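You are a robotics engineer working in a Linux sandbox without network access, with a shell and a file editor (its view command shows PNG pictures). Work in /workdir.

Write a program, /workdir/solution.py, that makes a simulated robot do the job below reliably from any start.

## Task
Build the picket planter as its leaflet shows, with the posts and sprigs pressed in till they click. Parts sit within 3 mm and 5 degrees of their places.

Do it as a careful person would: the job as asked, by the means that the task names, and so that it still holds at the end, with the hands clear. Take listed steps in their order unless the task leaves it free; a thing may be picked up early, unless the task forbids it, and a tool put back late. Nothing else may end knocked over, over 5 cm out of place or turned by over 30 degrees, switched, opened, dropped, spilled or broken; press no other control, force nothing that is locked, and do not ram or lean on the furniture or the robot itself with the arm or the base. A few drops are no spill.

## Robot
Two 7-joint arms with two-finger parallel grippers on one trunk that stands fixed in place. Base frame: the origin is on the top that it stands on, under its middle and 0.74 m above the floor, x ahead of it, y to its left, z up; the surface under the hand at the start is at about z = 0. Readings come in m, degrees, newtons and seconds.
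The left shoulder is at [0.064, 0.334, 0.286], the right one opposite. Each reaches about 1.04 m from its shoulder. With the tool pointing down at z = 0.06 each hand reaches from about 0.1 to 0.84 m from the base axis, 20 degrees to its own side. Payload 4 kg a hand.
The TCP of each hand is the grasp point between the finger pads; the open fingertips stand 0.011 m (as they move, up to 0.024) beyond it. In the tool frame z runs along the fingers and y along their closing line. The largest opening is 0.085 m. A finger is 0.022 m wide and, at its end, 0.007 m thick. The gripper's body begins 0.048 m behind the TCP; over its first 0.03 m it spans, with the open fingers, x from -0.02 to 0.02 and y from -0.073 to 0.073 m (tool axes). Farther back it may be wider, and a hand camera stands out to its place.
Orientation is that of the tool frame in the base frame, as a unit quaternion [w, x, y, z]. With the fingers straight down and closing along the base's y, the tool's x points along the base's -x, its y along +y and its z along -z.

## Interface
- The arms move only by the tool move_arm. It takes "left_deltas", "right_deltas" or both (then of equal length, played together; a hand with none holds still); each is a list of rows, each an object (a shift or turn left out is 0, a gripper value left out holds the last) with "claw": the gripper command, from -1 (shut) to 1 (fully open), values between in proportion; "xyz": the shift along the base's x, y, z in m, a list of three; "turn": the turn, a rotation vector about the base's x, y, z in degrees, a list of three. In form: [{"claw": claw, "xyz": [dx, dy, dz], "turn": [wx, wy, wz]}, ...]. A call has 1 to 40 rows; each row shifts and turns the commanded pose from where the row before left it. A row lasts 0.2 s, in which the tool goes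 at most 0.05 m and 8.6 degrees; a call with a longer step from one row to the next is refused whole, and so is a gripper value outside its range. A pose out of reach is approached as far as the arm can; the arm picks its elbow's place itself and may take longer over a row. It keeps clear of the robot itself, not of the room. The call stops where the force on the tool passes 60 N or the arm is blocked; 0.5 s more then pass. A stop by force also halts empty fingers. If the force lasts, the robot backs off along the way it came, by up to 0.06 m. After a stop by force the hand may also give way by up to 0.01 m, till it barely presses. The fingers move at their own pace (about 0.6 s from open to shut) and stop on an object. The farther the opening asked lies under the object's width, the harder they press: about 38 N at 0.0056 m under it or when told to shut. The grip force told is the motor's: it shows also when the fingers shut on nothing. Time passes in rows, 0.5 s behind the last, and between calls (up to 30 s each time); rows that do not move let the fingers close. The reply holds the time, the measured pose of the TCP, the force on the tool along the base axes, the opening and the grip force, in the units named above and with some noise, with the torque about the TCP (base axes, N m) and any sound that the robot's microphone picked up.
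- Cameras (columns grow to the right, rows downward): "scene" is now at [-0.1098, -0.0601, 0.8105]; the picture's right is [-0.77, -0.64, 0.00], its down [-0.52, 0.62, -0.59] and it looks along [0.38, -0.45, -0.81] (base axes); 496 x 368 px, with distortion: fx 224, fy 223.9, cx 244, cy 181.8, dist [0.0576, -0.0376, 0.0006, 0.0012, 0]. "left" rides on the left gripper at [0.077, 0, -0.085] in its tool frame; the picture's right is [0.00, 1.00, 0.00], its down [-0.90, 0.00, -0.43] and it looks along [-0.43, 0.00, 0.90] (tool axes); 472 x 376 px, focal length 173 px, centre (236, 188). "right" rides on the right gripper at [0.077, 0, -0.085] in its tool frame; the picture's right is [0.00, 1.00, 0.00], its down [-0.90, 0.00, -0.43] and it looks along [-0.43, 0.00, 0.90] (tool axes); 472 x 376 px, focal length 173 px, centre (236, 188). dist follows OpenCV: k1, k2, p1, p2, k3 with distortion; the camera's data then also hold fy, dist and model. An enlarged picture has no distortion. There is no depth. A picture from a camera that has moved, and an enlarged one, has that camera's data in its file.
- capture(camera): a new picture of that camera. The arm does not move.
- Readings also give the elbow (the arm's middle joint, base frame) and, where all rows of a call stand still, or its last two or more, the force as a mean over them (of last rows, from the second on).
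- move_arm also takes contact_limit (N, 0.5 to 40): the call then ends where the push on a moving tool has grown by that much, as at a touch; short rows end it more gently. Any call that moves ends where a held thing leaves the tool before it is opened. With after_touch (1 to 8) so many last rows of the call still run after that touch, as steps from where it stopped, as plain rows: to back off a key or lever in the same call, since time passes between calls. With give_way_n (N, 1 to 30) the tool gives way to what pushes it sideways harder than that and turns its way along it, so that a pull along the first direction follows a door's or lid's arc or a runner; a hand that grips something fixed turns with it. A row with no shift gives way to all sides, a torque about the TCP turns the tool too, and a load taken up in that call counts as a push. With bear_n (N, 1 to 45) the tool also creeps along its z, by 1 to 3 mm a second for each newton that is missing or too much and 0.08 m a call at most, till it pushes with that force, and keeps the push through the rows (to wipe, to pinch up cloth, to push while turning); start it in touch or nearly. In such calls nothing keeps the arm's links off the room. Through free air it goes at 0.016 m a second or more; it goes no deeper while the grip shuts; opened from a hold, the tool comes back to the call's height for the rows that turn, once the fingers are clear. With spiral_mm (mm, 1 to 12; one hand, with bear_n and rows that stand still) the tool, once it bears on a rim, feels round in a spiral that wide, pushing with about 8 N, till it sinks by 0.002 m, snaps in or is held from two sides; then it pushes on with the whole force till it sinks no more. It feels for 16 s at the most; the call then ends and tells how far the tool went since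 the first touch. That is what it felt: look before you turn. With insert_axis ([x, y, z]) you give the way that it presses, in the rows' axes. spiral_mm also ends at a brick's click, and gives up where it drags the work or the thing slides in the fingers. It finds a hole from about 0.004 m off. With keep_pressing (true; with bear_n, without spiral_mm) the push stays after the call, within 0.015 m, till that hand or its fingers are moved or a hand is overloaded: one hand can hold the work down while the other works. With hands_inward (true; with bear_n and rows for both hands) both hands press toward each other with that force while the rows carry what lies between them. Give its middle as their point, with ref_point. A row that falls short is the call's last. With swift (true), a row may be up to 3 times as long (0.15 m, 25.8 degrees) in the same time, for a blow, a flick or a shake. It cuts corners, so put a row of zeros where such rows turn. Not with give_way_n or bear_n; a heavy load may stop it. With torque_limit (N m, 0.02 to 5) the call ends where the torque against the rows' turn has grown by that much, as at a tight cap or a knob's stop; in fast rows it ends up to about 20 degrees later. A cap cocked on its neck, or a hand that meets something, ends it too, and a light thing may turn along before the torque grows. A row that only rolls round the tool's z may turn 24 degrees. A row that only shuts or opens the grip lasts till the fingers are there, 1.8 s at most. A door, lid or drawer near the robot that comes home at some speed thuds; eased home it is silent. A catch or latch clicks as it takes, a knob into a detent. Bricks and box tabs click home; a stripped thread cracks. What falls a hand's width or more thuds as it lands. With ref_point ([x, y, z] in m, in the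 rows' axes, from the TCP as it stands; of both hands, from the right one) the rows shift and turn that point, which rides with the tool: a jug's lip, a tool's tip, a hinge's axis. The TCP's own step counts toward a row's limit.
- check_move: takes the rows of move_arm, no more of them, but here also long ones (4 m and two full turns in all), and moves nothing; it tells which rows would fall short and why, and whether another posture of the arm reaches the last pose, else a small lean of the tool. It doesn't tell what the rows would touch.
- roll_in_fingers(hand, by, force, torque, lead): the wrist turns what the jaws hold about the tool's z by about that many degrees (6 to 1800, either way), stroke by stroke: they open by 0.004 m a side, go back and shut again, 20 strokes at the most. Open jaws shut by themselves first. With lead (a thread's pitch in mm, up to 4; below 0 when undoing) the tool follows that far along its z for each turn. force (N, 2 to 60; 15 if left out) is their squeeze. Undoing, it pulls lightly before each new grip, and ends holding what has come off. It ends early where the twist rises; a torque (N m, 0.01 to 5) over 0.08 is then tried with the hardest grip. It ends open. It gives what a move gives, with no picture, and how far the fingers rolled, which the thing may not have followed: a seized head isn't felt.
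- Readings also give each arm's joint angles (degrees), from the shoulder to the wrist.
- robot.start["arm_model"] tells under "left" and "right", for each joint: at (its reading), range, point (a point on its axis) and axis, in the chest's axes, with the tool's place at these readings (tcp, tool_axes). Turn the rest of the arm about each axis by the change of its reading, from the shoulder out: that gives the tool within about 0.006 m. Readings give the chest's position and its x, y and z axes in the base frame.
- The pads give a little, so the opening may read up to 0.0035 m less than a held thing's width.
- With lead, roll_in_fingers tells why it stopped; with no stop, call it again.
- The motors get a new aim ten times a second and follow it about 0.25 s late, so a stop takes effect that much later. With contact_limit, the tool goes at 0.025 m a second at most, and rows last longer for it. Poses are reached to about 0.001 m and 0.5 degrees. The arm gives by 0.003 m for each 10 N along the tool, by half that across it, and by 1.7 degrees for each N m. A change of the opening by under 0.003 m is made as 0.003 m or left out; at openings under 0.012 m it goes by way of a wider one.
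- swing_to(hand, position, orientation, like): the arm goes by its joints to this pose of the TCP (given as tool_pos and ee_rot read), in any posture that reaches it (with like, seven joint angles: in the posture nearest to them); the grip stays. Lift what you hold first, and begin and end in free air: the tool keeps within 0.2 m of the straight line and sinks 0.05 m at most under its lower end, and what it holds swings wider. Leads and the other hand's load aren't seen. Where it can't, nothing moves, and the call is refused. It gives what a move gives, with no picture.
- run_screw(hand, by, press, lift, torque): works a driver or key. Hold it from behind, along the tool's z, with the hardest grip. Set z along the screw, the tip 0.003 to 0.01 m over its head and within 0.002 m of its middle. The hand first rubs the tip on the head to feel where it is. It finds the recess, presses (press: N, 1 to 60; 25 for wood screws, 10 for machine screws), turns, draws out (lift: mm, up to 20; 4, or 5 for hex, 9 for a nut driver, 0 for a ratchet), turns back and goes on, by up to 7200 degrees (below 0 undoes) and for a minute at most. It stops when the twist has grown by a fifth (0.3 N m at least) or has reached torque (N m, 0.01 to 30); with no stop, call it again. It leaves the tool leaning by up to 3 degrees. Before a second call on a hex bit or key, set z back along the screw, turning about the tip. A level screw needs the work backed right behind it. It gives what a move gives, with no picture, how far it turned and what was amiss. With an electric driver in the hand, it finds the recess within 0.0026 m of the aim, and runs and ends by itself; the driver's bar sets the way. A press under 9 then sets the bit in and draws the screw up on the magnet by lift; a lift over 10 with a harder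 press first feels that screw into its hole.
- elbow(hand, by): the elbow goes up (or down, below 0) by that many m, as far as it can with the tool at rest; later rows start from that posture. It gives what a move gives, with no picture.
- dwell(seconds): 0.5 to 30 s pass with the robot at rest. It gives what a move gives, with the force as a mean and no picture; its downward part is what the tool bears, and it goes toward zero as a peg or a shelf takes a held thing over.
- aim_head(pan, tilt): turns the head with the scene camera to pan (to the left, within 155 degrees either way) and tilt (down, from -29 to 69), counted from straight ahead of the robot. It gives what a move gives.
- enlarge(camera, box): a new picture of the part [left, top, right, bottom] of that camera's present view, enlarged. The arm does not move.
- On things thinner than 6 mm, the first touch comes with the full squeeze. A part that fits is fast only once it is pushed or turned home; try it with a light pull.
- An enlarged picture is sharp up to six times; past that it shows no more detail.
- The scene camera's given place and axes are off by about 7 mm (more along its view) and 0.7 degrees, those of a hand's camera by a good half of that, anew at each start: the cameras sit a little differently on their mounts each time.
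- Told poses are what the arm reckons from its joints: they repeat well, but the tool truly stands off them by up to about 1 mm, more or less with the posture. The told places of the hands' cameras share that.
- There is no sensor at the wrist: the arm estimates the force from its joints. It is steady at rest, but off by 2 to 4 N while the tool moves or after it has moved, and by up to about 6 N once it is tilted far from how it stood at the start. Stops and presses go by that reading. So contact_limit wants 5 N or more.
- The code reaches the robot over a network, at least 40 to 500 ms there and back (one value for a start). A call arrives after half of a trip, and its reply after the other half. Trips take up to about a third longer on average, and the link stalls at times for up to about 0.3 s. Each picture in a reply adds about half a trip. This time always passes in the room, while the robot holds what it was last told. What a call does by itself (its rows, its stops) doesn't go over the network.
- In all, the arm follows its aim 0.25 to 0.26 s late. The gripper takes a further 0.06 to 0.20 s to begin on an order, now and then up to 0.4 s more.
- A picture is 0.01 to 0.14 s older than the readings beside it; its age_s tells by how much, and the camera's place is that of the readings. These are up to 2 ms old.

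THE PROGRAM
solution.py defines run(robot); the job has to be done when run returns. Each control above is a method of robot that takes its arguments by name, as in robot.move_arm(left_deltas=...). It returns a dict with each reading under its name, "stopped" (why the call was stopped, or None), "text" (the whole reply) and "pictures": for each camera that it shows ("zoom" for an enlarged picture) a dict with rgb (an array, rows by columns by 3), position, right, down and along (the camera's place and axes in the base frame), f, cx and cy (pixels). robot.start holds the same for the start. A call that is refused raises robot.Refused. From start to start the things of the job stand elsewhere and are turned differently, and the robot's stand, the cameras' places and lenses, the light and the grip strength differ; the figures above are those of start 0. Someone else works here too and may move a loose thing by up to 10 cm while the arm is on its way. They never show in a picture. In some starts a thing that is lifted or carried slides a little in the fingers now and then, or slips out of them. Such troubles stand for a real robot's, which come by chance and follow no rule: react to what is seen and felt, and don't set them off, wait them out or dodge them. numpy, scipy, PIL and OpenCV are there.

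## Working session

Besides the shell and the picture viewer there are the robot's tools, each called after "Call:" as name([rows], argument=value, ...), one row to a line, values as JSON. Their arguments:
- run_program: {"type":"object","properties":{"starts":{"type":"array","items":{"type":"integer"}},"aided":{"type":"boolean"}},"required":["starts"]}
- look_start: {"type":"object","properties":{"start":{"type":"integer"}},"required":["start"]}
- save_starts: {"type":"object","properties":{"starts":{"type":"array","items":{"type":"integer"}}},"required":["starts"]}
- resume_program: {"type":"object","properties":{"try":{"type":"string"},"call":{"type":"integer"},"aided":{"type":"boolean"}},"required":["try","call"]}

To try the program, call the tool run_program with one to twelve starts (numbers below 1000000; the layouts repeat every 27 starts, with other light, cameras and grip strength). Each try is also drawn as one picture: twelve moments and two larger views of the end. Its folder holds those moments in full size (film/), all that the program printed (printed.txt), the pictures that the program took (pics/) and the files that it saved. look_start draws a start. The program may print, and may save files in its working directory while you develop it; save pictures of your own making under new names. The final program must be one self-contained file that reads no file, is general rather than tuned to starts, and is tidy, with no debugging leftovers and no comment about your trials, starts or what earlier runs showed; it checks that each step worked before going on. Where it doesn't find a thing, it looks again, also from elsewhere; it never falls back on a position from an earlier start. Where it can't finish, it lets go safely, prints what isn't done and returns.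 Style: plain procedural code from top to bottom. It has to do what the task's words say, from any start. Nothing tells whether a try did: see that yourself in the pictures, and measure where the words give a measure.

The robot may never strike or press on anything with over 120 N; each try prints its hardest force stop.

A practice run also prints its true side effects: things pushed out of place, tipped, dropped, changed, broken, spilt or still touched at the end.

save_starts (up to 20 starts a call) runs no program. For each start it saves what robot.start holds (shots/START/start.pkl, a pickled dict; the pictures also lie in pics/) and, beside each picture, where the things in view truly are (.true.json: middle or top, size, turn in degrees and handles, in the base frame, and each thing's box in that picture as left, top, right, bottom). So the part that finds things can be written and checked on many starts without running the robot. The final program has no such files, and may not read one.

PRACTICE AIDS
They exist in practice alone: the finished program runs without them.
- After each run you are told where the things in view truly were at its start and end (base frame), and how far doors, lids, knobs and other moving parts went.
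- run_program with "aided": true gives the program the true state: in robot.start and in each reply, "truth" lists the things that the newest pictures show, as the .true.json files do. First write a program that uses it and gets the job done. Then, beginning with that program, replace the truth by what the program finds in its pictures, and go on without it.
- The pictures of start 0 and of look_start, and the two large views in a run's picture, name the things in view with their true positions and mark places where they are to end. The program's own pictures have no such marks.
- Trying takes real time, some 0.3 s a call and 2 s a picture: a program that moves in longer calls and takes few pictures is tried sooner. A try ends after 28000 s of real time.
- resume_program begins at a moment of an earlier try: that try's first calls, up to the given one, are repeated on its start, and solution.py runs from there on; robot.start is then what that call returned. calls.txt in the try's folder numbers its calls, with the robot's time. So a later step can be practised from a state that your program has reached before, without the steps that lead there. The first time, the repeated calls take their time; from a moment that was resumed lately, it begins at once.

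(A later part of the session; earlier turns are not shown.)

View /workdir/runs/002_start1/pics/000_scene.png

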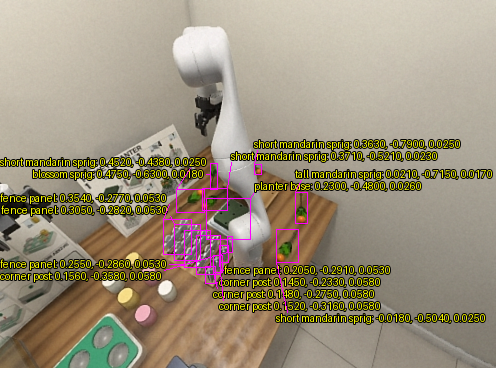

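```bash
cd /workdir; cat > lay.py <<'E'
import json,pickle,glob
for s in range(27):
    th={}
    for c in ['scene','right','left']:
        for t in json.load(open(f'shots/{s}/pics/000_{c}.true.json'))['things']:
            th[(t['name'],tuple(t['centre']))]=t
    d=pickle.load(open(f'shots/{s}/start.pkl','rb'))
    print('==',s,d['left_tool_pos'],d['right_tool_pos'],d['text'].split('\n')[-1], len(th))
    for (n,c),t in th.items():
        if n in('fence panel','corner post') : 
            continue
        print('   ',n,c,t['yaw'],t['tilt'],t['size'])
    for n in('fence panel','corner post'):
        print('   ',n,[(c[:2]) for (m,c),t in th.items() if m==n],[t['yaw'] for (m,c),t in th.items() if m==n])
E
python3 lay.py
```

```text
== 0 [0.4602, -0.0209, 0.362] [0.423, -0.4632, 0.2751] head pan, tilt: [-50.1, 53.7] 16
    planter base (0.22, -0.368, 0.026) -88.0 0 [0.168, 0.168, 0.052]
    tall mandarin sprig (0.426, -0.255, 0.017) 169.0 82 [0.052, 0.052, 0.197]
    blossom sprig (0.24, -0.643, 0.018) 85.0 82 [0.052, 0.052, 0.165]
    blossom sprig (0.035, -0.521, 0.018) -148.0 82 [0.052, 0.052, 0.165]
    short mandarin sprig (0.373, -0.368, 0.025) -14.0 91 [0.052, 0.052, 0.159]
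    short mandarin sprig (0.374, -0.663, 0.025) 57.0 91 [0.052, 0.052, 0.159]
    short mandarin sprig (0.458, -0.57, 0.025) -17.0 91 [0.052, 0.052, 0.159]
    short mandarin sprig (0.465, -0.361, 0.025) -48.0 91 [0.052, 0.052, 0.159]
    fence panel [(0.177, -0.16), (0.227, -0.162), (0.277, -0.163), (0.327, -0.165)] [-92.0, -92.0, -92.0, -92.0]
    corner post [(0.124, -0.095), (0.122, -0.137), (0.121, -0.179), (0.12, -0.221)] [-92.0, -92.0, -92.0, -92.0]
== 1 [0.4598, 0.0001, 0.3621] [0.4506, -0.6362, 0.3089] head pan, tilt: [-55.2, 46.6] 16
    planter base (0.23, -0.48, 0.026) -90.0 0 [0.168, 0.168, 0.052]
    tall mandarin sprig (0.021, -0.715, 0.017) -143.0 82 [0.052, 0.052, 0.197]
    blossom sprig (0.475, -0.63, 0.018) 35.0 82 [0.052, 0.052, 0.165]
    blossom sprig (0.265, -0.625, 0.089) 90.0 0 [0.052, 0.052, 0.165]
    short mandarin sprig (0.452, -0.438, 0.025) -9.0 91 [0.052, 0.052, 0.159]
    short mandarin sprig (0.371, -0.521, 0.023) -4.0 87 [0.052, 0.052, 0.159]
    short mandarin sprig (0.363, -0.79, 0.025) -95.0 91 [0.052, 0.052, 0.159]
    short mandarin sprig (-0.018, -0.504, 0.025) 176.0 91 [0.052, 0.052, 0.159]
    fence panel [(0.205, -0.291), (0.255, -0.286), (0.305, -0.282), (0.354, -0.277)] [-85.0, -85.0, -85.0, -85.0]
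    corner post [(0.145, -0.233), (0.148, -0.275), (0.152, -0.316), (0.156, -0.358)] [-85.0, -85.0, -85.0, -85.0]
== 2 [0.4554, -0.0601, 0.3634] [0.4413, -0.5552, 0.2983] head pan, tilt: [-63.7, 49.2] 16
    planter base (0.228, -0.511, 0.026) -87.0 0 [0.168, 0.168, 0.052]
    tall mandarin sprig (0.416, -0.798, 0.017) -60.0 82 [0.052, 0.052, 0.197]
    blossom sprig (0.435, -0.479, 0.018) 109.0 82 [0.052, 0.052, 0.165]
    blossom sprig (0.157, -0.833, 0.017) -78.0 80 [0.052, 0.052, 0.165]
    short mandarin sprig (0.128, -0.76, 0.027) -87.0 94 [0.052, 0.052, 0.159]
    short mandarin sprig (0.302, -0.724, 0.051) 118.0 89 [0.052, 0.052, 0.159]
    short mandarin sprig (0.57, -0.773, 0.025) -5.0 91 [0.052, 0.052, 0.159]
    short mandarin sprig (0.152, -0.67, 0.023) -36.0 89 [0.052, 0.052, 0.159]
    fence panel [(0.262, -0.3), (0.312, -0.305), (0.362, -0.31), (0.411, -0.316)] [-96.0, -96.0, -96.0, -96.0]
    corner post [(0.214, -0.232), (0.209, -0.274), (0.205, -0.316), (0.201, -0.357)] [-96.0, -96.0, -96.0, -96.0]
== 3 [0.3688, -0.0741, 0.3457] [0.2987, -0.4543, 0.2694] head pan, tilt: [-47.9, 57.5] 16
    planter base (0.248, -0.341, 0.026) -90.0 0 [0.168, 0.168, 0.052]
    tall mandarin sprig (0.452, -0.452, 0.017) -169.0 82 [0.052, 0.052, 0.197]
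    blossom sprig (0.136, -0.577, 0.018) 1.0 82 [0.052, 0.052, 0.165]
    blossom sprig (0.463, -0.279, 0.018) 82.0 82 [0.052, 0.052, 0.165]
    short mandarin sprig (0.5, -0.603, 0.023) -79.0 89 [0.052, 0.052, 0.159]
    short mandarin sprig (0.127, -0.473, 0.025) -59.0 91 [0.052, 0.052, 0.159]
    short mandarin sprig (0.232, -0.61, 0.019) 128.0 80 [0.052, 0.052, 0.159]
    short mandarin sprig (0.379, -0.642, 0.019) -118.0 82 [0.052, 0.052, 0.159]
    fence panel [(0.277, -0.132), (0.327, -0.127), (0.377, -0.123), (0.427, -0.119)] [-85.0, -85.0, -85.0, -85.0]
    corner post [(0.217, -0.074), (0.221, -0.115), (0.224, -0.157), (0.228, -0.199)] [-85.0, -85.0, -85.0, -85.0]
== 4 [0.4578, -0.047, 0.3631] [0.4517, -0.6018, 0.2804] head pan, tilt: [-51.5, 48.9] 16
    planter base (0.218, -0.36, 0.026) -92.0 0 [0.168, 0.168, 0.052]
    tall mandarin sprig (0.392, -0.284, 0.017) 98.0 82 [0.052, 0.052, 0.197]
    blossom sprig (0.036, -0.499, 0.018) 179.0 82 [0.052, 0.052, 0.165]
    blossom sprig (0.259, -0.692, 0.018) -67.0 82 [0.052, 0.052, 0.165]
    short mandarin sprig (0.165, -0.671, 0.025) -74.0 91 [0.052, 0.052, 0.159]
    short mandarin sprig (0.439, -0.433, 0.025) 11.0 91 [0.052, 0.052, 0.159]
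    short mandarin sprig (0.403, -0.583, 0.029) 101.0 97 [0.052, 0.052, 0.159]
    short mandarin sprig (0.348, -0.68, 0.025) -61.0 91 [0.052, 0.052, 0.159]
    fence panel [(0.273, -0.151), (0.323, -0.155), (0.373, -0.16), (0.422, -0.164)] [-95.0, -95.0, -95.0, -95.0]
    corner post [(0.224, -0.083), (0.22, -0.125), (0.216, -0.166), (0.212, -0.208)] [-95.0, -95.0, -95.0, -95.0]
== 5 [0.5432, -0.0081, 0.3106] [0.4007, -0.4821, 0.2849] head pan, tilt: [-38.2, 53.7] 16
    planter base (0.23, -0.48, 0.026) -90.0 0 [0.168, 0.168, 0.052]
    tall mandarin sprig (0.357, -0.443, 0.017) -158.0 82 [0.052, 0.052, 0.197]
    blossom sprig (0.072, -0.711, 0.027) -78.0 93 [0.052, 0.052, 0.165]
    blossom sprig (0.254, -0.765, 0.027) 43.0 93 [0.052, 0.052, 0.165]
    short mandarin sprig (0.41, -0.604, 0.025) 31.0 91 [0.052, 0.052, 0.159]
    short mandarin sprig (0.008, -0.479, 0.025) -160.0 91 [0.052, 0.052, 0.159]
    short mandarin sprig (0.173, -0.754, 0.023) 51.0 89 [0.052, 0.052, 0.159]
    short mandarin sprig (0.466, -0.751, 0.036) 13.0 108 [0.052, 0.052, 0.159]
    fence panel [(0.209, -0.273), (0.259, -0.269), (0.309, -0.264), (0.359, -0.26)] [-85.0, -85.0, -85.0, -85.0]
    corner post [(0.149, -0.216), (0.153, -0.257), (0.157, -0.299), (0.16, -0.341)] [-85.0, -85.0, -85.0, -85.0]
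== 6 [0.4584, 0.0384, 0.3631] [0.4988, -0.335, 0.2449] head pan, tilt: [-13.7, 65.3] 16
    planter base (0.279, -0.121, 0.026) -175.0 0 [0.168, 0.168, 0.052]
    tall mandarin sprig (0.499, -0.335, 0.017) -18.0 82 [0.052, 0.052, 0.197]
    blossom sprig (0.144, -0.322, 0.017) 165.0 80 [0.052, 0.052, 0.165]
    blossom sprig (0.021, -0.143, 0.018) 170.0 82 [0.052, 0.052, 0.165]
    short mandarin sprig (0.488, -0.158, 0.025) 137.0 91 [0.052, 0.052, 0.159]
    short mandarin sprig (0.465, -0.117, 0.025) -31.0 91 [0.052, 0.052, 0.159]
    short mandarin sprig (0.186, -0.405, 0.025) -81.0 91 [0.052, 0.052, 0.159]
    short mandarin sprig (0.227, -0.454, 0.025) -97.0 91 [0.052, 0.052, 0.159]
    fence panel [(0.319, 0.083), (0.369, 0.081), (0.419, 0.079), (0.469, 0.077)] [-92.0, -92.0, -92.0, -92.0]
    corner post [(0.266, 0.148), (0.265, 0.106), (0.263, 0.064), (0.262, 0.022)] [-92.0, -92.0, -92.0, -92.0]
== 7 [0.4599, -0.0006, 0.3622] [0.3067, -0.3434, 0.3207] head pan, tilt: [-17.5, 61.4] 16
    planter base (0.271, -0.115, 0.026) -85.0 0 [0.168, 0.168, 0.052]
    tall mandarin sprig (0.496, -0.253, 0.027) 133.0 93 [0.052, 0.052, 0.197]
    blossom sprig (0.278, -0.397, 0.017) 87.0 80 [0.052, 0.052, 0.165]
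    blossom sprig (0.486, -0.178, 0.017) -171.0 80 [0.052, 0.052, 0.165]
    short mandarin sprig (0.156, -0.122, 0.025) 2.0 91 [0.052, 0.052, 0.159]
    short mandarin sprig (0.115, -0.214, 0.025) -100.0 91 [0.052, 0.052, 0.159]
    short mandarin sprig (0.196, -0.422, 0.025) 70.0 91 [0.052, 0.052, 0.159]
    short mandarin sprig (0.517, -0.363, 0.025) -38.0 91 [0.052, 0.052, 0.159]
    fence panel [(0.226, 0.08), (0.275, 0.083), (0.325, 0.087), (0.375, 0.09)] [-86.0, -86.0, -86.0, -86.0]
    corner post [(0.166, 0.139), (0.169, 0.097), (0.172, 0.055), (0.175, 0.013)] [-86.0, -86.0, -86.0, -86.0]
== 8 [0.4604, -0.0069, 0.3897] [0.4152, -0.4491, 0.327] head pan, tilt: [-49.5, 51.7] 16
    planter base (0.305, -0.442, 0.026) -95.0 0 [0.168, 0.168, 0.052]
    tall mandarin sprig (0.385, -0.575, 0.105) 90.0 0 [0.052, 0.052, 0.197]
    blossom sprig (0.164, -0.64, 0.018) 15.0 81 [0.052, 0.052, 0.165]
    blossom sprig (0.463, -0.612, 0.019) -104.0 78 [0.052, 0.052, 0.165]
    short mandarin sprig (0.32, -0.736, 0.025) -89.0 91 [0.052, 0.052, 0.159]
    short mandarin sprig (0.09, -0.489, 0.025) -37.0 91 [0.052, 0.052, 0.159]
    short mandarin sprig (0.35, -0.645, 0.086) 90.0 0 [0.052, 0.052, 0.159]
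    short mandarin sprig (0.499, -0.432, 0.025) -51.0 91 [0.052, 0.052, 0.159]
    fence panel [(0.292, -0.205), (0.342, -0.209), (0.392, -0.213), (0.441, -0.218)] [-95.0, -95.0, -95.0, -95.0]
    corner post [(0.242, -0.138), (0.239, -0.179), (0.235, -0.221), (0.232, -0.263)] [-95.0, -95.0, -95.0, -95.0]
== 9 [0.5396, 0.0641, 0.3019] [0.4756, -0.4083, 0.3266] head pan, tilt: [-17.8, 58.1] 16
    planter base (0.241, -0.115, 0.026) -92.0 0 [0.168, 0.168, 0.052]
    tall mandarin sprig (0.443, -0.229, 0.017) -155.0 82 [0.052, 0.052, 0.197]
    blossom sprig (0.212, -0.42, 0.018) -59.0 82 [0.052, 0.052, 0.165]
    blossom sprig (0.447, -0.437, 0.017) -88.0 80 [0.052, 0.052, 0.165]
    short mandarin sprig (0.232, -0.271, 0.086) 89.0 0 [0.052, 0.052, 0.159]
    short mandarin sprig (0.347, -0.379, 0.029) -8.0 97 [0.052, 0.052, 0.159]
    short mandarin sprig (0.384, -0.088, 0.025) 165.0 91 [0.052, 0.052, 0.159]
    short mandarin sprig (0.492, -0.157, 0.025) 155.0 91 [0.052, 0.052, 0.159]
    fence panel [(0.226, 0.1), (0.276, 0.098), (0.326, 0.097), (0.376, 0.096)] [-92.0, -92.0, -92.0, -92.0]
    corner post [(0.173, 0.165), (0.172, 0.123), (0.171, 0.081), (0.169, 0.039)] [-92.0, -92.0, -92.0, -92.0]
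== 10 [0.4591, -0.0258, 0.3623] [0.3799, -0.5073, 0.3181] head pan, tilt: [-40.4, 49.2] 16
    planter base (0.265, -0.425, 0.026) -87.0 0 [0.168, 0.168, 0.052]
    tall mandarin sprig (0.514, -0.639, 0.017) 30.0 82 [0.052, 0.052, 0.197]
    blossom sprig (0.079, -0.467, 0.018) -79.0 82 [0.052, 0.052, 0.165]
    blossom sprig (0.431, -0.409, 0.018) -33.0 82 [0.052, 0.052, 0.165]
    short mandarin sprig (0.38, -0.738, 0.025) -117.0 91 [0.052, 0.052, 0.159]
    short mandarin sprig (0.27, -0.72, 0.027) -51.0 93 [0.052, 0.052, 0.159]
    short mandarin sprig (0.515, -0.444, 0.025) -75.0 91 [0.052, 0.052, 0.159]
    short mandarin sprig (0.101, -0.675, 0.025) 147.0 91 [0.052, 0.052, 0.159]
    fence panel [(0.311, -0.206), (0.361, -0.205), (0.411, -0.203), (0.461, -0.202)] [-88.0, -88.0, -88.0, -88.0]
    corner post [(0.255, -0.145), (0.256, -0.187), (0.257, -0.229), (0.258, -0.271)] [-88.0, -88.0, -88.0, -88.0]
== 11 [0.3729, -0.0515, 0.2756] [0.3901, -0.5505, 0.3273] head pan, tilt: [-28.8, 48.2] 16
    planter base (0.308, -0.419, 0.026) 3.0 0 [0.168, 0.168, 0.052]
    tall mandarin sprig (0.13, -0.602, 0.017) -33.0 82 [0.052, 0.052, 0.197]
    blossom sprig (0.379, -0.712, 0.018) 84.0 82 [0.052, 0.052, 0.165]
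    blossom sprig (0.515, -0.597, 0.018) 48.0 82 [0.052, 0.052, 0.165]
    short mandarin sprig (0.491, -0.434, 0.025) -178.0 91 [0.052, 0.052, 0.159]
    short mandarin sprig (0.198, -0.727, 0.025) 66.0 91 [0.052, 0.052, 0.159]
    short mandarin sprig (0.111, -0.463, 0.025) 85.0 91 [0.052, 0.052, 0.159]
    short mandarin sprig (0.493, -0.694, 0.025) 1.0 91 [0.052, 0.052, 0.159]
    fence panel [(0.267, -0.2), (0.317, -0.2), (0.367, -0.2), (0.417, -0.2)] [-90.0, -90.0, -90.0, -90.0]
    corner post [(0.212, -0.138), (0.212, -0.18), (0.213, -0.222), (0.213, -0.264)] [-90.0, -90.0, -90.0, -90.0]
== 12 [0.5413, -0.048, 0.3141] [0.4168, -0.4961, 0.3862] head pan, tilt: [-38.9, 58.3] 16
    planter base (0.28, -0.53, 0.026) -90.0 0 [0.168, 0.168, 0.052]
    tall mandarin sprig (0.446, -0.677, 0.03) 35.0 95 [0.052, 0.052, 0.197]
    blossom sprig (0.087, -0.697, 0.018) 16.0 82 [0.052, 0.052, 0.165]
    blossom sprig (0.271, -0.811, 0.018) 73.0 82 [0.052, 0.052, 0.165]
    short mandarin sprig (0.245, -0.675, 0.086) 90.0 0 [0.052, 0.052, 0.159]
    short mandarin sprig (0.073, -0.512, 0.025) 146.0 91 [0.052, 0.052, 0.159]
    short mandarin sprig (0.161, -0.709, 0.025) 175.0 91 [0.052, 0.052, 0.159]
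    short mandarin sprig (0.426, -0.501, 0.025) -167.0 91 [0.052, 0.052, 0.159]
    fence panel [(0.309, -0.313), (0.359, -0.314), (0.409, -0.316), (0.459, -0.317)] [-92.0, -92.0, -92.0, -92.0]
    corner post [(0.256, -0.248), (0.255, -0.29), (0.253, -0.332), (0.252, -0.374)] [-92.0, -92.0, -92.0, -92.0]
== 13 [0.5409, 0.0532, 0.2971] [0.337, -0.3131, 0.3331] head pan, tilt: [-11.4, 63.7] 16
    planter base (0.172, -0.068, 0.026) -89.0 0 [0.168, 0.168, 0.052]
    tall mandarin sprig (0.332, -0.07, 0.024) 119.0 89 [0.052, 0.052, 0.197]
    blossom sprig (0.107, -0.181, 0.017) 107.0 80 [0.052, 0.052, 0.165]
    blossom sprig (0.23, -0.413, 0.018) -91.0 82 [0.052, 0.052, 0.165]
    short mandarin sprig (0.364, -0.362, 0.025) 109.0 91 [0.052, 0.052, 0.159]
    short mandarin sprig (0.372, -0.161, 0.027) 118.0 93 [0.052, 0.052, 0.159]
    short mandarin sprig (0.502, -0.107, 0.025) 117.0 91 [0.052, 0.052, 0.159]
    short mandarin sprig (0.47, -0.372, 0.025) 119.0 91 [0.052, 0.052, 0.159]
    fence panel [(0.3, 0.129), (0.35, 0.13), (0.4, 0.131), (0.45, 0.133)] [-88.0, -88.0, -88.0, -88.0]
    corner post [(0.244, 0.19), (0.245, 0.148), (0.246, 0.106), (0.247, 0.064)] [-88.0, -88.0, -88.0, -88.0]
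== 14 [0.4578, -0.0461, 0.3633] [0.392, -0.3765, 0.3035] head pan, tilt: [-22.7, 61.9] 16
    planter base (0.299, -0.118, 0.026) -5.0 0 [0.168, 0.168, 0.052]
    tall mandarin sprig (0.362, -0.442, 0.024) -74.0 90 [0.052, 0.052, 0.197]
    blossom sprig (0.196, -0.418, 0.018) 121.0 81 [0.052, 0.052, 0.165]
    blossom sprig (0.486, -0.243, 0.018) 64.0 82 [0.052, 0.052, 0.165]
    short mandarin sprig (0.078, -0.118, 0.025) 178.0 91 [0.052, 0.052, 0.159]
    short mandarin sprig (0.152, -0.287, 0.025) 175.0 91 [0.052, 0.052, 0.159]
    short mandarin sprig (0.488, -0.095, 0.025) -46.0 91 [0.052, 0.052, 0.159]
    short mandarin sprig (0.487, -0.398, 0.025) -34.0 91 [0.052, 0.052, 0.159]
    fence panel [(0.256, 0.081), (0.306, 0.081), (0.356, 0.082), (0.406, 0.082)] [-90.0, -90.0, -90.0, -90.0]
    corner post [(0.2, 0.144), (0.2, 0.102), (0.201, 0.06), (0.201, 0.018)] [-90.0, -90.0, -90.0, -90.0]
== 15 [0.4583, -0.0336, 0.3622] [0.4343, -0.5124, 0.2621] head pan, tilt: [-50.9, 57.4] 16
    planter base (0.298, -0.515, 0.026) -87.0 0 [0.168, 0.168, 0.052]
    tall mandarin sprig (0.455, -0.615, 0.017) -71.0 82 [0.052, 0.052, 0.197]
    blossom sprig (0.061, -0.766, 0.018) -124.0 82 [0.052, 0.052, 0.165]
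    blossom sprig (0.541, -0.683, 0.018) -6.0 82 [0.052, 0.052, 0.165]
    short mandarin sprig (0.108, -0.548, 0.025) -29.0 91 [0.052, 0.052, 0.159]
    short mandarin sprig (0.471, -0.761, 0.019) -31.0 82 [0.052, 0.052, 0.159]
    short mandarin sprig (0.493, -0.487, 0.025) -169.0 91 [0.052, 0.052, 0.159]
    short mandarin sprig (0.442, -0.844, 0.025) -98.0 91 [0.052, 0.052, 0.159]
    fence panel [(0.253, -0.307), (0.303, -0.303), (0.352, -0.299), (0.402, -0.295)] [-85.0, -85.0, -85.0, -85.0]
    corner post [(0.193, -0.249), (0.196, -0.29), (0.199, -0.332), (0.203, -0.374)] [-85.0, -85.0, -85.0, -85.0]
== 16 [0.4597, 0.02, 0.3622] [0.4537, -0.4033, 0.3622] head pan, tilt: [-18.4, 61.4] 16
    planter base (0.273, -0.151, 0.026) -90.0 0 [0.168, 0.168, 0.052]
    tall mandarin sprig (0.459, -0.414, 0.017) 81.0 82 [0.052, 0.052, 0.197]
    blossom sprig (0.381, -0.452, 0.018) -76.0 82 [0.052, 0.052, 0.165]
    blossom sprig (0.219, -0.435, 0.018) -123.0 82 [0.052, 0.052, 0.165]
    short mandarin sprig (0.402, -0.159, 0.025) 147.0 91 [0.052, 0.052, 0.159]
    short mandarin sprig (0.116, -0.131, 0.025) 162.0 91 [0.052, 0.052, 0.159]
    short mandarin sprig (0.457, -0.261, 0.025) 43.0 91 [0.052, 0.052, 0.159]
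    short mandarin sprig (0.492, -0.15, 0.025) 144.0 91 [0.052, 0.052, 0.159]
    fence panel [(0.245, 0.071), (0.294, 0.079), (0.344, 0.087), (0.393, 0.095)] [-81.0, -81.0, -81.0, -81.0]
    corner post [(0.18, 0.124), (0.187, 0.082), (0.194, 0.041), (0.201, -0.001)] [-81.0, -81.0, -81.0, -81.0]
== 17 [0.4596, -0.0037, 0.3625] [0.4138, -0.6277, 0.3141] head pan, tilt: [-57.3, 54.8] 16
    planter base (0.23, -0.38, 0.026) -90.0 0 [0.168, 0.168, 0.052]
    tall mandarin sprig (0.166, -0.698, 0.017) -100.0 82 [0.052, 0.052, 0.197]
    blossom sprig (0.316, -0.642, 0.029) 40.0 96 [0.052, 0.052, 0.165]
    blossom sprig (0.411, -0.647, 0.018) -4.0 82 [0.052, 0.052, 0.165]
    short mandarin sprig (0.251, -0.685, 0.025) -101.0 91 [0.052, 0.052, 0.159]
    short mandarin sprig (0.462, -0.528, 0.025) -54.0 91 [0.052, 0.052, 0.159]
    short mandarin sprig (0.072, -0.516, 0.025) 26.0 91 [0.052, 0.052, 0.159]
    short mandarin sprig (0.442, -0.385, 0.025) -16.0 91 [0.052, 0.052, 0.159]
    fence panel [(0.191, -0.184), (0.24, -0.175), (0.289, -0.167), (0.339, -0.158)] [-80.0, -80.0, -80.0, -80.0]
    corner post [(0.126, -0.131), (0.133, -0.172), (0.14, -0.214), (0.147, -0.255)] [-80.0, -80.0, -80.0, -80.0]
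== 18 [0.3689, -0.0727, 0.3504] [0.3841, -0.4957, 0.3289] head pan, tilt: [-28.6, 51.4] 16
    planter base (0.245, -0.365, 0.026) -90.0 0 [0.168, 0.168, 0.052]
    tall mandarin sprig (0.454, -0.41, 0.017) -102.0 82 [0.052, 0.052, 0.197]
    blossom sprig (0.207, -0.663, 0.018) 90.0 82 [0.052, 0.052, 0.165]
    blossom sprig (0.085, -0.523, 0.027) -138.0 93 [0.052, 0.052, 0.165]
    short mandarin sprig (0.447, -0.517, 0.025) -143.0 91 [0.052, 0.052, 0.159]
    short mandarin sprig (0.23, -0.595, 0.086) 90.0 0 [0.052, 0.052, 0.159]
    short mandarin sprig (0.398, -0.663, 0.025) 62.0 91 [0.052, 0.052, 0.159]
    short mandarin sprig (0.31, -0.642, 0.029) 30.0 96 [0.052, 0.052, 0.159]
    fence panel [(0.307, -0.161), (0.357, -0.159), (0.407, -0.156), (0.457, -0.153)] [-87.0, -87.0, -87.0, -87.0]
    corner post [(0.249, -0.102), (0.251, -0.144), (0.253, -0.186), (0.256, -0.228)] [-87.0, -87.0, -87.0, -87.0]
== 19 [0.5428, -0.0334, 0.2933] [0.371, -0.5139, 0.3468] head pan, tilt: [-37.6, 62.5] 16
    planter base (0.217, -0.367, 0.026) -90.0 0 [0.168, 0.168, 0.052]
    tall mandarin sprig (0.335, -0.525, 0.105) 90.0 0 [0.052, 0.052, 0.197]
    blossom sprig (0.031, -0.598, 0.018) -152.0 82 [0.052, 0.052, 0.165]
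    blossom sprig (0.168, -0.457, 0.033) 23.0 98 [0.052, 0.052, 0.165]
    short mandarin sprig (0.216, -0.658, 0.025) 68.0 91 [0.052, 0.052, 0.159]
    short mandarin sprig (0.4, -0.369, 0.025) 126.0 91 [0.052, 0.052, 0.159]
    short mandarin sprig (0.064, -0.419, 0.019) 113.0 78 [0.052, 0.052, 0.159]
    short mandarin sprig (0.461, -0.629, 0.025) -8.0 91 [0.052, 0.052, 0.159]
    fence panel [(0.23, -0.175), (0.28, -0.173), (0.33, -0.171), (0.38, -0.169)] [-88.0, -88.0, -88.0, -88.0]
    corner post [(0.172, -0.114), (0.174, -0.156), (0.176, -0.198), (0.177, -0.24)] [-88.0, -88.0, -88.0, -88.0]
== 20 [0.5377, 0.0743, 0.3485] [0.3084, -0.2158, 0.4003] head pan, tilt: [-19.8, 59.9] 16
    planter base (0.318, -0.104, 0.026) 0.0 0 [0.168, 0.168, 0.052]
    tall mandarin sprig (0.331, -0.276, 0.105) 105.0 0 [0.052, 0.052, 0.197]
    blossom sprig (0.401, -0.404, 0.02) -48.0 84 [0.052, 0.052, 0.165]
    blossom sprig (0.12, -0.2, 0.018) -51.0 82 [0.052, 0.052, 0.165]
    short mandarin sprig (0.467, -0.249, 0.025) 58.0 91 [0.052, 0.052, 0.159]
    short mandarin sprig (0.283, -0.384, 0.053) 148.0 91 [0.052, 0.052, 0.159]
    short mandarin sprig (0.493, -0.387, 0.025) -164.0 91 [0.052, 0.052, 0.159]
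    short mandarin sprig (0.468, -0.131, 0.025) 111.0 91 [0.052, 0.052, 0.159]
    fence panel [(0.265, 0.075), (0.315, 0.075), (0.365, 0.075), (0.415, 0.075)] [-90.0, -90.0, -90.0, -90.0]
    corner post [(0.21, 0.138), (0.21, 0.096), (0.21, 0.054), (0.21, 0.012)] [-90.0, -90.0, -90.0, -90.0]
== 21 [0.4532, -0.0789, 0.3465] [0.4492, -0.471, 0.3465] head pan, tilt: [-50.5, 63.8] 16
    planter base (0.238, -0.316, 0.026) -96.0 0 [0.168, 0.168, 0.052]
    tall mandarin sprig (0.47, -0.364, 0.017) -43.0 82 [0.052, 0.052, 0.197]
    blossom sprig (0.497, -0.45, 0.027) 129.0 93 [0.052, 0.052, 0.165]
    blossom sprig (0.516, -0.381, 0.018) -73.0 80 [0.052, 0.052, 0.165]
    short mandarin sprig (0.445, -0.606, 0.025) -63.0 91 [0.052, 0.052, 0.159]
    short mandarin sprig (0.125, -0.582, 0.025) 59.0 91 [0.052, 0.052, 0.159]
    short mandarin sprig (0.185, -0.47, 0.029) -74.0 96 [0.052, 0.052, 0.159]
    short mandarin sprig (0.475, -0.227, 0.025) 21.0 91 [0.052, 0.052, 0.159]
    fence panel [(0.3, -0.114), (0.35, -0.111), (0.4, -0.108), (0.449, -0.105)] [-86.0, -86.0, -86.0, -86.0]
    corner post [(0.241, -0.055), (0.243, -0.097), (0.246, -0.139), (0.249, -0.181)] [-86.0, -86.0, -86.0, -86.0]
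== 22 [0.5427, -0.0185, 0.2892] [0.4087, -0.5213, 0.3411] head pan, tilt: [-41.0, 55.8] 16
    planter base (0.28, -0.53, 0.026) -90.0 0 [0.168, 0.168, 0.052]
    tall mandarin sprig (0.121, -0.631, 0.017) -165.0 82 [0.052, 0.052, 0.197]
    blossom sprig (0.487, -0.642, 0.027) 130.0 93 [0.052, 0.052, 0.165]
    blossom sprig (0.466, -0.84, 0.018) -102.0 82 [0.052, 0.052, 0.165]
    short mandarin sprig (0.513, -0.745, 0.025) -45.0 91 [0.052, 0.052, 0.159]
    short mandarin sprig (0.267, -0.826, 0.025) -57.0 91 [0.052, 0.052, 0.159]
    short mandarin sprig (0.067, -0.683, 0.021) -29.0 84 [0.052, 0.052, 0.159]
    short mandarin sprig (0.461, -0.534, 0.025) -130.0 91 [0.052, 0.052, 0.159]
    fence panel [(0.241, -0.331), (0.29, -0.334), (0.34, -0.336), (0.39, -0.339)] [-93.0, -93.0, -93.0, -93.0]
    corner post [(0.189, -0.266), (0.187, -0.308), (0.185, -0.35), (0.182, -0.391)] [-93.0, -93.0, -93.0, -93.0]
== 23 [0.3721, -0.0582, 0.3388] [0.4161, -0.5504, 0.2859] head pan, tilt: [-37.7, 59.6] 16
    planter base (0.249, -0.323, 0.026) -168.0 0 [0.168, 0.168, 0.052]
    tall mandarin sprig (0.508, -0.444, 0.017) -17.0 82 [0.052, 0.052, 0.197]
    blossom sprig (0.078, -0.563, 0.018) -124.0 82 [0.052, 0.052, 0.165]
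    blossom sprig (0.315, -0.475, 0.089) 90.0 0 [0.052, 0.052, 0.165]
    short mandarin sprig (0.51, -0.552, 0.025) -36.0 91 [0.052, 0.052, 0.159]
    short mandarin sprig (0.28, -0.545, 0.086) 90.0 0 [0.052, 0.052, 0.159]
    short mandarin sprig (0.484, -0.314, 0.025) -45.0 91 [0.052, 0.052, 0.159]
    short mandarin sprig (0.335, -0.637, 0.025) -114.0 91 [0.052, 0.052, 0.159]
    fence panel [(0.203, -0.118), (0.253, -0.12), (0.303, -0.122), (0.353, -0.123)] [-92.0, -92.0, -92.0, -92.0]
    corner post [(0.15, -0.054), (0.149, -0.096), (0.147, -0.138), (0.146, -0.18)] [-92.0, -92.0, -92.0, -92.0]
== 24 [0.5348, -0.0945, 0.2674] [0.4197, -0.6031, 0.3144] head pan, tilt: [-60.9, 50.4] 16
    planter base (0.24, -0.529, 0.026) -90.0 0 [0.168, 0.168, 0.052]
    tall mandarin sprig (0.482, -0.549, 0.017) -115.0 82 [0.052, 0.052, 0.197]
    blossom sprig (0.178, -0.81, 0.018) 113.0 82 [0.052, 0.052, 0.165]
    blossom sprig (0.315, -0.675, 0.089) 90.0 0 [0.052, 0.052, 0.165]
    short mandarin sprig (0.083, -0.629, 0.023) 121.0 87 [0.052, 0.052, 0.159]
    short mandarin sprig (0.359, -0.835, 0.025) -132.0 91 [0.052, 0.052, 0.159]
    short mandarin sprig (0.465, -0.622, 0.025) 43.0 91 [0.052, 0.052, 0.159]
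    short mandarin sprig (0.469, -0.782, 0.025) 145.0 91 [0.052, 0.052, 0.159]
    fence panel [(0.3, -0.306), (0.349, -0.31), (0.399, -0.313), (0.449, -0.316)] [-94.0, -94.0, -94.0, -94.0]
    corner post [(0.249, -0.24), (0.246, -0.282), (0.243, -0.324), (0.241, -0.366)] [-94.0, -94.0, -94.0, -94.0]
== 25 [0.4572, -0.0478, 0.386] [0.3091, -0.3407, 0.2958] head pan, tilt: [-24.1, 63.5] 16
    planter base (0.28, -0.13, 0.026) -90.0 0 [0.168, 0.168, 0.052]
    tall mandarin sprig (0.437, -0.228, 0.017) 28.0 82 [0.052, 0.052, 0.197]
    blossom sprig (0.306, -0.465, 0.018) -86.0 82 [0.052, 0.052, 0.165]
    blossom sprig (0.226, -0.427, 0.018) -67.0 82 [0.052, 0.052, 0.165]
    short mandarin sprig (0.435, -0.412, 0.025) 72.0 91 [0.052, 0.052, 0.159]
    short mandarin sprig (0.052, -0.157, 0.025) -167.0 91 [0.052, 0.052, 0.159]
    short mandarin sprig (0.451, -0.116, 0.025) 61.0 91 [0.052, 0.052, 0.159]
    short mandarin sprig (0.508, -0.281, 0.027) -76.0 93 [0.052, 0.052, 0.159]
    fence panel [(0.171, 0.083), (0.221, 0.086), (0.271, 0.089), (0.321, 0.093)] [-86.0, -86.0, -86.0, -86.0]
    corner post [(0.112, 0.142), (0.115, 0.1), (0.118, 0.058), (0.12, 0.016)] [-86.0, -86.0, -86.0, -86.0]
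== 26 [0.5422, -0.0324, 0.2902] [0.4245, -0.4616, 0.3221] head pan, tilt: [-51.4, 62.9] 16
    planter base (0.275, -0.319, 0.026) -84.0 0 [0.168, 0.168, 0.052]
    tall mandarin sprig (0.39, -0.643, 0.017) -55.0 82 [0.052, 0.052, 0.197]
    blossom sprig (0.179, -0.466, 0.029) -60.0 96 [0.052, 0.052, 0.165]
    blossom sprig (0.134, -0.642, 0.018) -75.0 82 [0.052, 0.052, 0.165]
    short mandarin sprig (0.468, -0.635, 0.025) -59.0 91 [0.052, 0.052, 0.159]
    short mandarin sprig (0.284, -0.623, 0.023) -96.0 89 [0.052, 0.052, 0.159]
    short mandarin sprig (0.448, -0.326, 0.025) -171.0 91 [0.052, 0.052, 0.159]
    short mandarin sprig (0.561, -0.529, 0.025) 111.0 91 [0.052, 0.052, 0.159]
    fence panel [(0.247, -0.102), (0.296, -0.109), (0.346, -0.115), (0.395, -0.122)] [-98.0, -98.0, -98.0, -98.0]
    corner post [(0.2, -0.033), (0.195, -0.074), (0.189, -0.116), (0.184, -0.157)] [-98.0, -98.0, -98.0, -98.0]
```

```bash
cd /workdir; mkdir -p v; cat > mont.py <<'E'
import pickle,numpy as np,cv2
for k in range(3):
    ims=[]
    for s in range(9*k,9*k+9):
        d=pickle.load(open(f'shots/{s}/start.pkl','rb'))
        im=np.ascontiguousarray(d['pictures']['scene']['rgb'][:,:,::-1]); im=cv2.resize(im,(496,368))
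        cv2.putText(im,str(s),(5,25),0,0.8,(0,0,255),2)
        ims.append(im)
    cv2.imwrite(f'v/m{k}.png',np.vstack([np.hstack(ims[i*3:i*3+3]) for i in range(3)]))
E
python3 mont.py
```

```text
(no output)
```

View /workdir/v/m0.png

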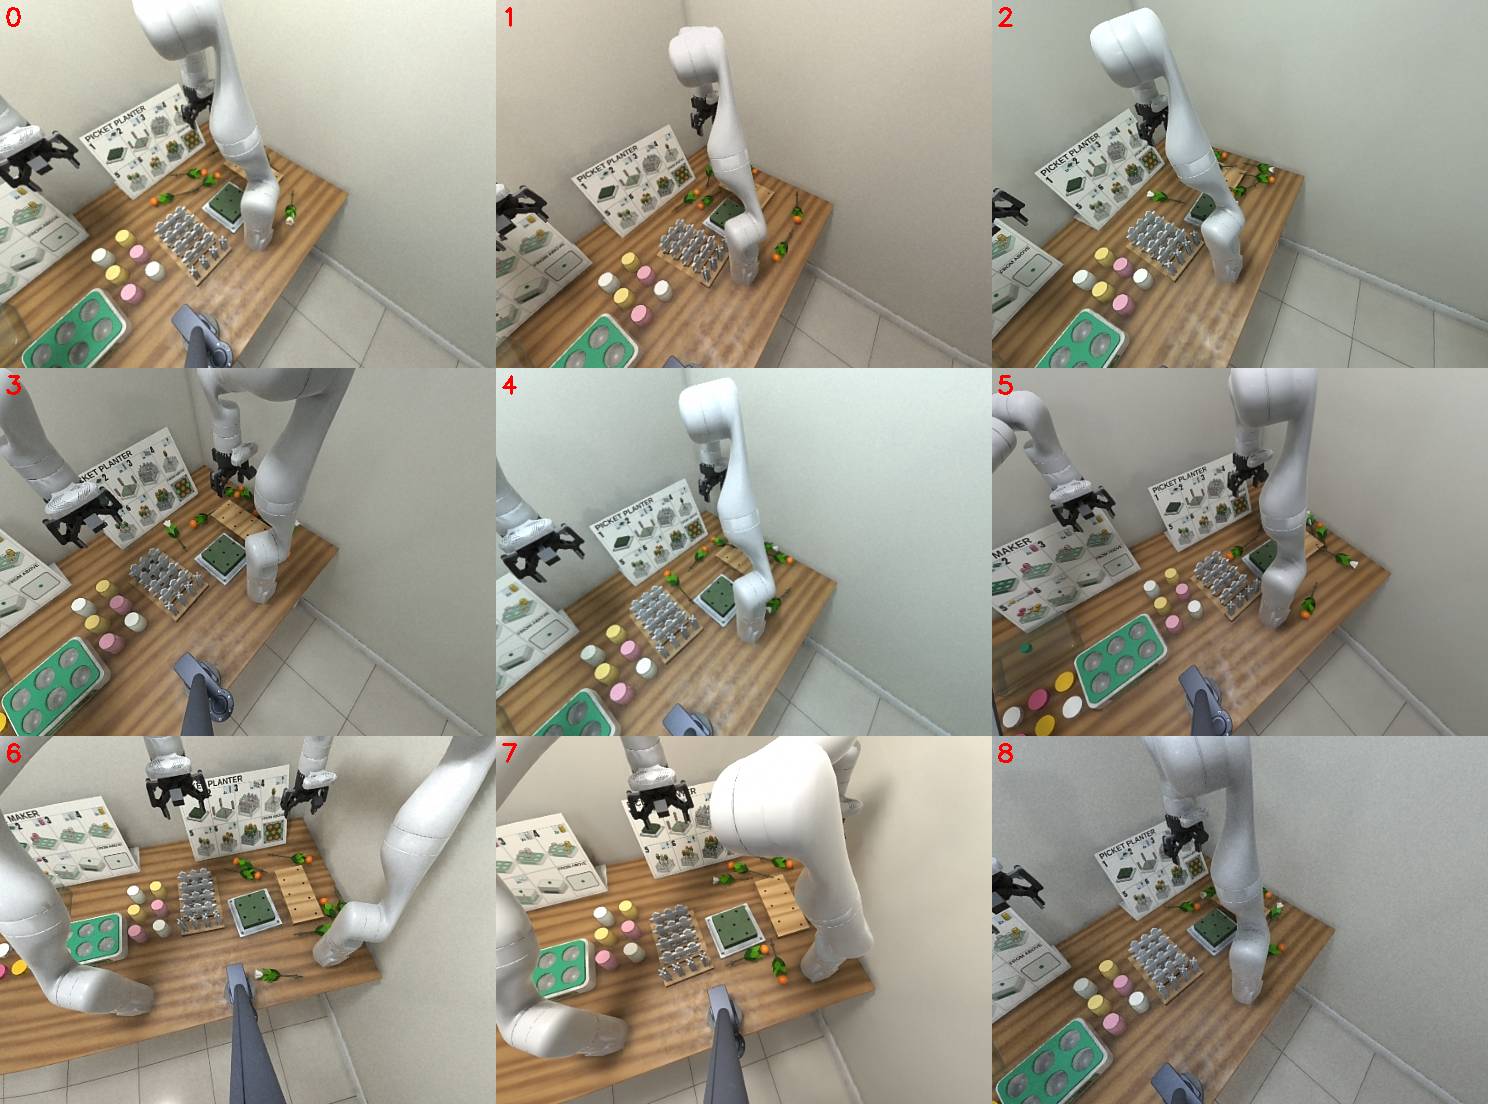

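```bash
cd /workdir; cat > solution.py <<'E'
import numpy as np, cv2
from scipy.spatial.transform import Rotation as Rot
def q2R(q): return Rot.from_quat([q[1],q[2],q[3],q[0]]).as_matrix()
def run(robot):
    st=dict(robot.start)
    def go(h,p,R):
        p0=np.array(st[h+'_tool_pos']);R0=q2R(st[h+'_ee_rot'])
        d=np.array(p)-p0; w=Rot.from_matrix(R@R0.T).as_rotvec(degrees=True)
        n=int(max(1,np.ceil(np.linalg.norm(d)/0.045),np.ceil(np.linalg.norm(w)/8)))
        r=robot.move_arm(**{h+'_deltas':[{'xyz':list(d/n),'turn':list(w/n)}]*n})
        st.update(r); print(r['text']); print(list(r['pictures'].keys()))
    D=np.diag([-1.,1,-1])
    def ry(a): return Rot.from_euler('y',a,degrees=True).as_matrix()
    def rz(a): return Rot.from_euler('z',a,degrees=True).as_matrix()
    go('left',[0.40,0.2,0.4],D)
    go('right',[0.45,-0.37,0.25],ry(-45)@D)
    r=robot.capture(camera='right'); print(r['text'])
    for b in ([100,0,372,216],[120,20,240,116],[230,20,350,116],[120,100,240,196],[230,100,350,196]):
        r=robot.enlarge(camera='right',box=b); print(r['text'],{k:(v if k!='rgb' else v.shape) for k,v in r['pictures']['zoom'].items()})
    go('right',[0.33,-0.37,0.22],D)
    r=robot.capture(camera='right')
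    r=robot.enlarge(camera='right',box=[150,20,322,160])
    go('right',[0.33,-0.16,0.25],D)
    r=robot.capture(camera='right')
    r=robot.enlarge(camera='right',box=[150,20,322,160])
E
```

```text
(no output)
```

Call:
run_program(starts=[0], aided=true)

```text
start 0: the program ran to its end; ended at 14 s after 14 calls; force stops 0; side effects: none; picture: runs/004_start0/film.png
truly, at the start (base frame, m): planter base middle [0.22, -0.368, 0.026], turned -88.0 degrees; fence panel middle [0.177, -0.16, 0.053], turned -92.0 degrees; fence panel middle [0.227, -0.162, 0.053], turned -92.0 degrees; fence panel middle [0.277, -0.163, 0.053], turned -92.0 degrees; fence panel middle [0.327, -0.165, 0.053], turned -92.0 degrees; corner post middle [0.124, -0.095, 0.058], turned -92.0 degrees; corner post middle [0.122, -0.137, 0.058], turned -92.0 degrees; corner post middle [0.121, -0.179, 0.058], turned -92.0 degrees; corner post middle [0.12, -0.221, 0.058], turned -92.0 degrees; tall mandarin sprig middle [0.426, -0.255, 0.017], turned 169.0 degrees; blossom sprig middle [0.24, -0.643, 0.018], turned 85.0 degrees; blossom sprig middle [0.035, -0.521, 0.018], turned -148.0 degrees; short mandarin sprig middle [0.373, -0.368, 0.025], turned -14.0 degrees; short mandarin sprig middle [0.374, -0.663, 0.025], turned 57.0 degrees; short mandarin sprig middle [0.458, -0.57, 0.025], turned -17.0 degrees; short mandarin sprig middle [0.465, -0.361, 0.025], turned -48.0 degrees
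truly, at the end (base frame, m): planter base middle [0.22, -0.368, 0.026], turned -88.0 degrees; fence panel middle [0.177, -0.16, 0.053], turned -92.0 degrees; fence panel middle [0.227, -0.162, 0.053], turned -92.0 degrees; fence panel middle [0.277, -0.163, 0.053], turned -92.0 degrees; fence panel middle [0.327, -0.165, 0.053], turned -92.0 degrees; corner post middle [0.124, -0.095, 0.058], turned -92.0 degrees; corner post middle [0.122, -0.137, 0.058], turned -92.0 degrees; corner post middle [0.121, -0.179, 0.058], turned -92.0 degrees; corner post middle [0.12, -0.221, 0.058], turned -92.0 degrees; tall mandarin sprig middle [0.426, -0.255, 0.017], turned 169.0 degrees; blossom sprig middle [0.24, -0.643, 0.018], turned 85.0 degrees; blossom sprig middle [0.035, -0.521, 0.018], turned -148.0 degrees; short mandarin sprig middle [0.373, -0.368, 0.025], turned -14.0 degrees; short mandarin sprig middle [0.374, -0.663, 0.025], turned 57.0 degrees; short mandarin sprig middle [0.458, -0.57, 0.025], turned -17.0 degrees; short mandarin sprig middle [0.465, -0.361, 0.025], turned -48.0 degrees
'position': array([ 0.3355, -0.3701,  0.2563]), 'right': array([-0.0017,  1.    , -0.0032]), 'down': array([0.3361, 0.0036, 0.9418]), 'along': array([ 9.418e-01,  6.000e-04, -3.361e-01]), 'f': 676.2, 'cx': 24.5, 'cy': 658.0, 'age_s': 0.044, 'rgb': (376, 472, 3)}
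3.92 times; it has an f, cx and cy of its own {'position': array([ 0.3356, -0.3701,  0.2564]), 'right': array([-0.0017,  1.    , -0.0032]), 'down': array([0.3361, 0.0036, 0.9418]), 'along': array([ 9.418e-01,  6.000e-04, -3.361e-01]), 'f': 676.2, 'cx': 455.3, 'cy': 344.7, 'age_s': 0.041, 'rgb': (376, 472, 3)}
3.92 times; it has an f, cx and cy of its own {'position': array([ 0.3356, -0.3701,  0.2564]), 'right': array([-0.0018,  1.    , -0.0032]), 'down': array([0.3361, 0.0036, 0.9418]), 'along': array([ 9.418e-01,  6.000e-04, -3.361e-01]), 'f': 676.2, 'cx': 24.5, 'cy': 344.7, 'age_s': 0.038, 'rgb': (376, 472, 3)}
time: 7.3
left_tool_pos: [0.4006, 0.1994, 0.4005]
left_ee_rot: [0.002, -0.002, 1.0, 0.001]
left_contact_force: [-1.3, -1.5, -2.1]
left_moment: [-0.09, -0.3, 0.11]
left_opening: 0.0852
left_grasp_force: 0.0
left_joint angles: [33.0, 6.6, 14.2, 82.5, -1.5, 91.0, 160.9]
left_elbow: [0.105, 0.3081, 0.7041]
right_tool_pos: [0.3294, -0.3702, 0.2202]
right_ee_rot: [0.0, 0.001, 1.0, 0.002]
right_contact_force: [2.0, 0.2, -2.3]
right_moment: [0.04, 0.45, 0.18]
right_opening: 0.0852
right_grasp_force: 0.0
right_joint angles: [12.0, 1.2, 21.5, 123.1, -0.8, 55.8, -170.1]
right_elbow: [0.072, -0.333, 0.7058]
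right joints allow a turn about the tool's z of: [0.0, -340.0]
chest position: [-0.0, -0.0, 0.2858]
chest axes: [[1.0, 0.0, -0.0001], [0.0, 1.0, 0.0], [0.0001, 0.0, 1.0]]
head pan, tilt: [-50.1, 53.7]
[]
time: 13.3
left_tool_pos: [0.4006, 0.1993, 0.4003]
left_ee_rot: [0.001, -0.002, 1.0, 0.001]
left_contact_force: [-1.3, -1.6, -2.2]
left_moment: [-0.09, -0.29, 0.12]
left_opening: 0.0852
left_grasp_force: 0.0
left_joint angles: [33.0, 6.6, 14.2, 82.5, -1.5, 91.1, 160.9]
left_elbow: [0.1051, 0.307, 0.704]
right_tool_pos: [0.3302, -0.1592, 0.2497]
right_ee_rot: [0.001, 0.001, 1.0, -0.002]
right_contact_force: [1.8, -0.6, -0.1]
right_moment: [0.13, 0.16, -0.05]
right_opening: 0.0852
right_grasp_force: 0.1
right_joint angles: [92.8, 50.9, 115.4, 113.5, -44.4, 92.9, -148.9]
right_elbow: [0.058, 0.0009, 0.547]
right joints allow a turn about the tool's z of: [40.0, -360.0]
chest position: [-0.0, -0.0, 0.2858]
chest axes: [[1.0, 0.0, 0.0], [0.0, 1.0, 0.0], [0.0, 0.0, 1.0]]
head pan, tilt: [-50.1, 53.7]
[]
```

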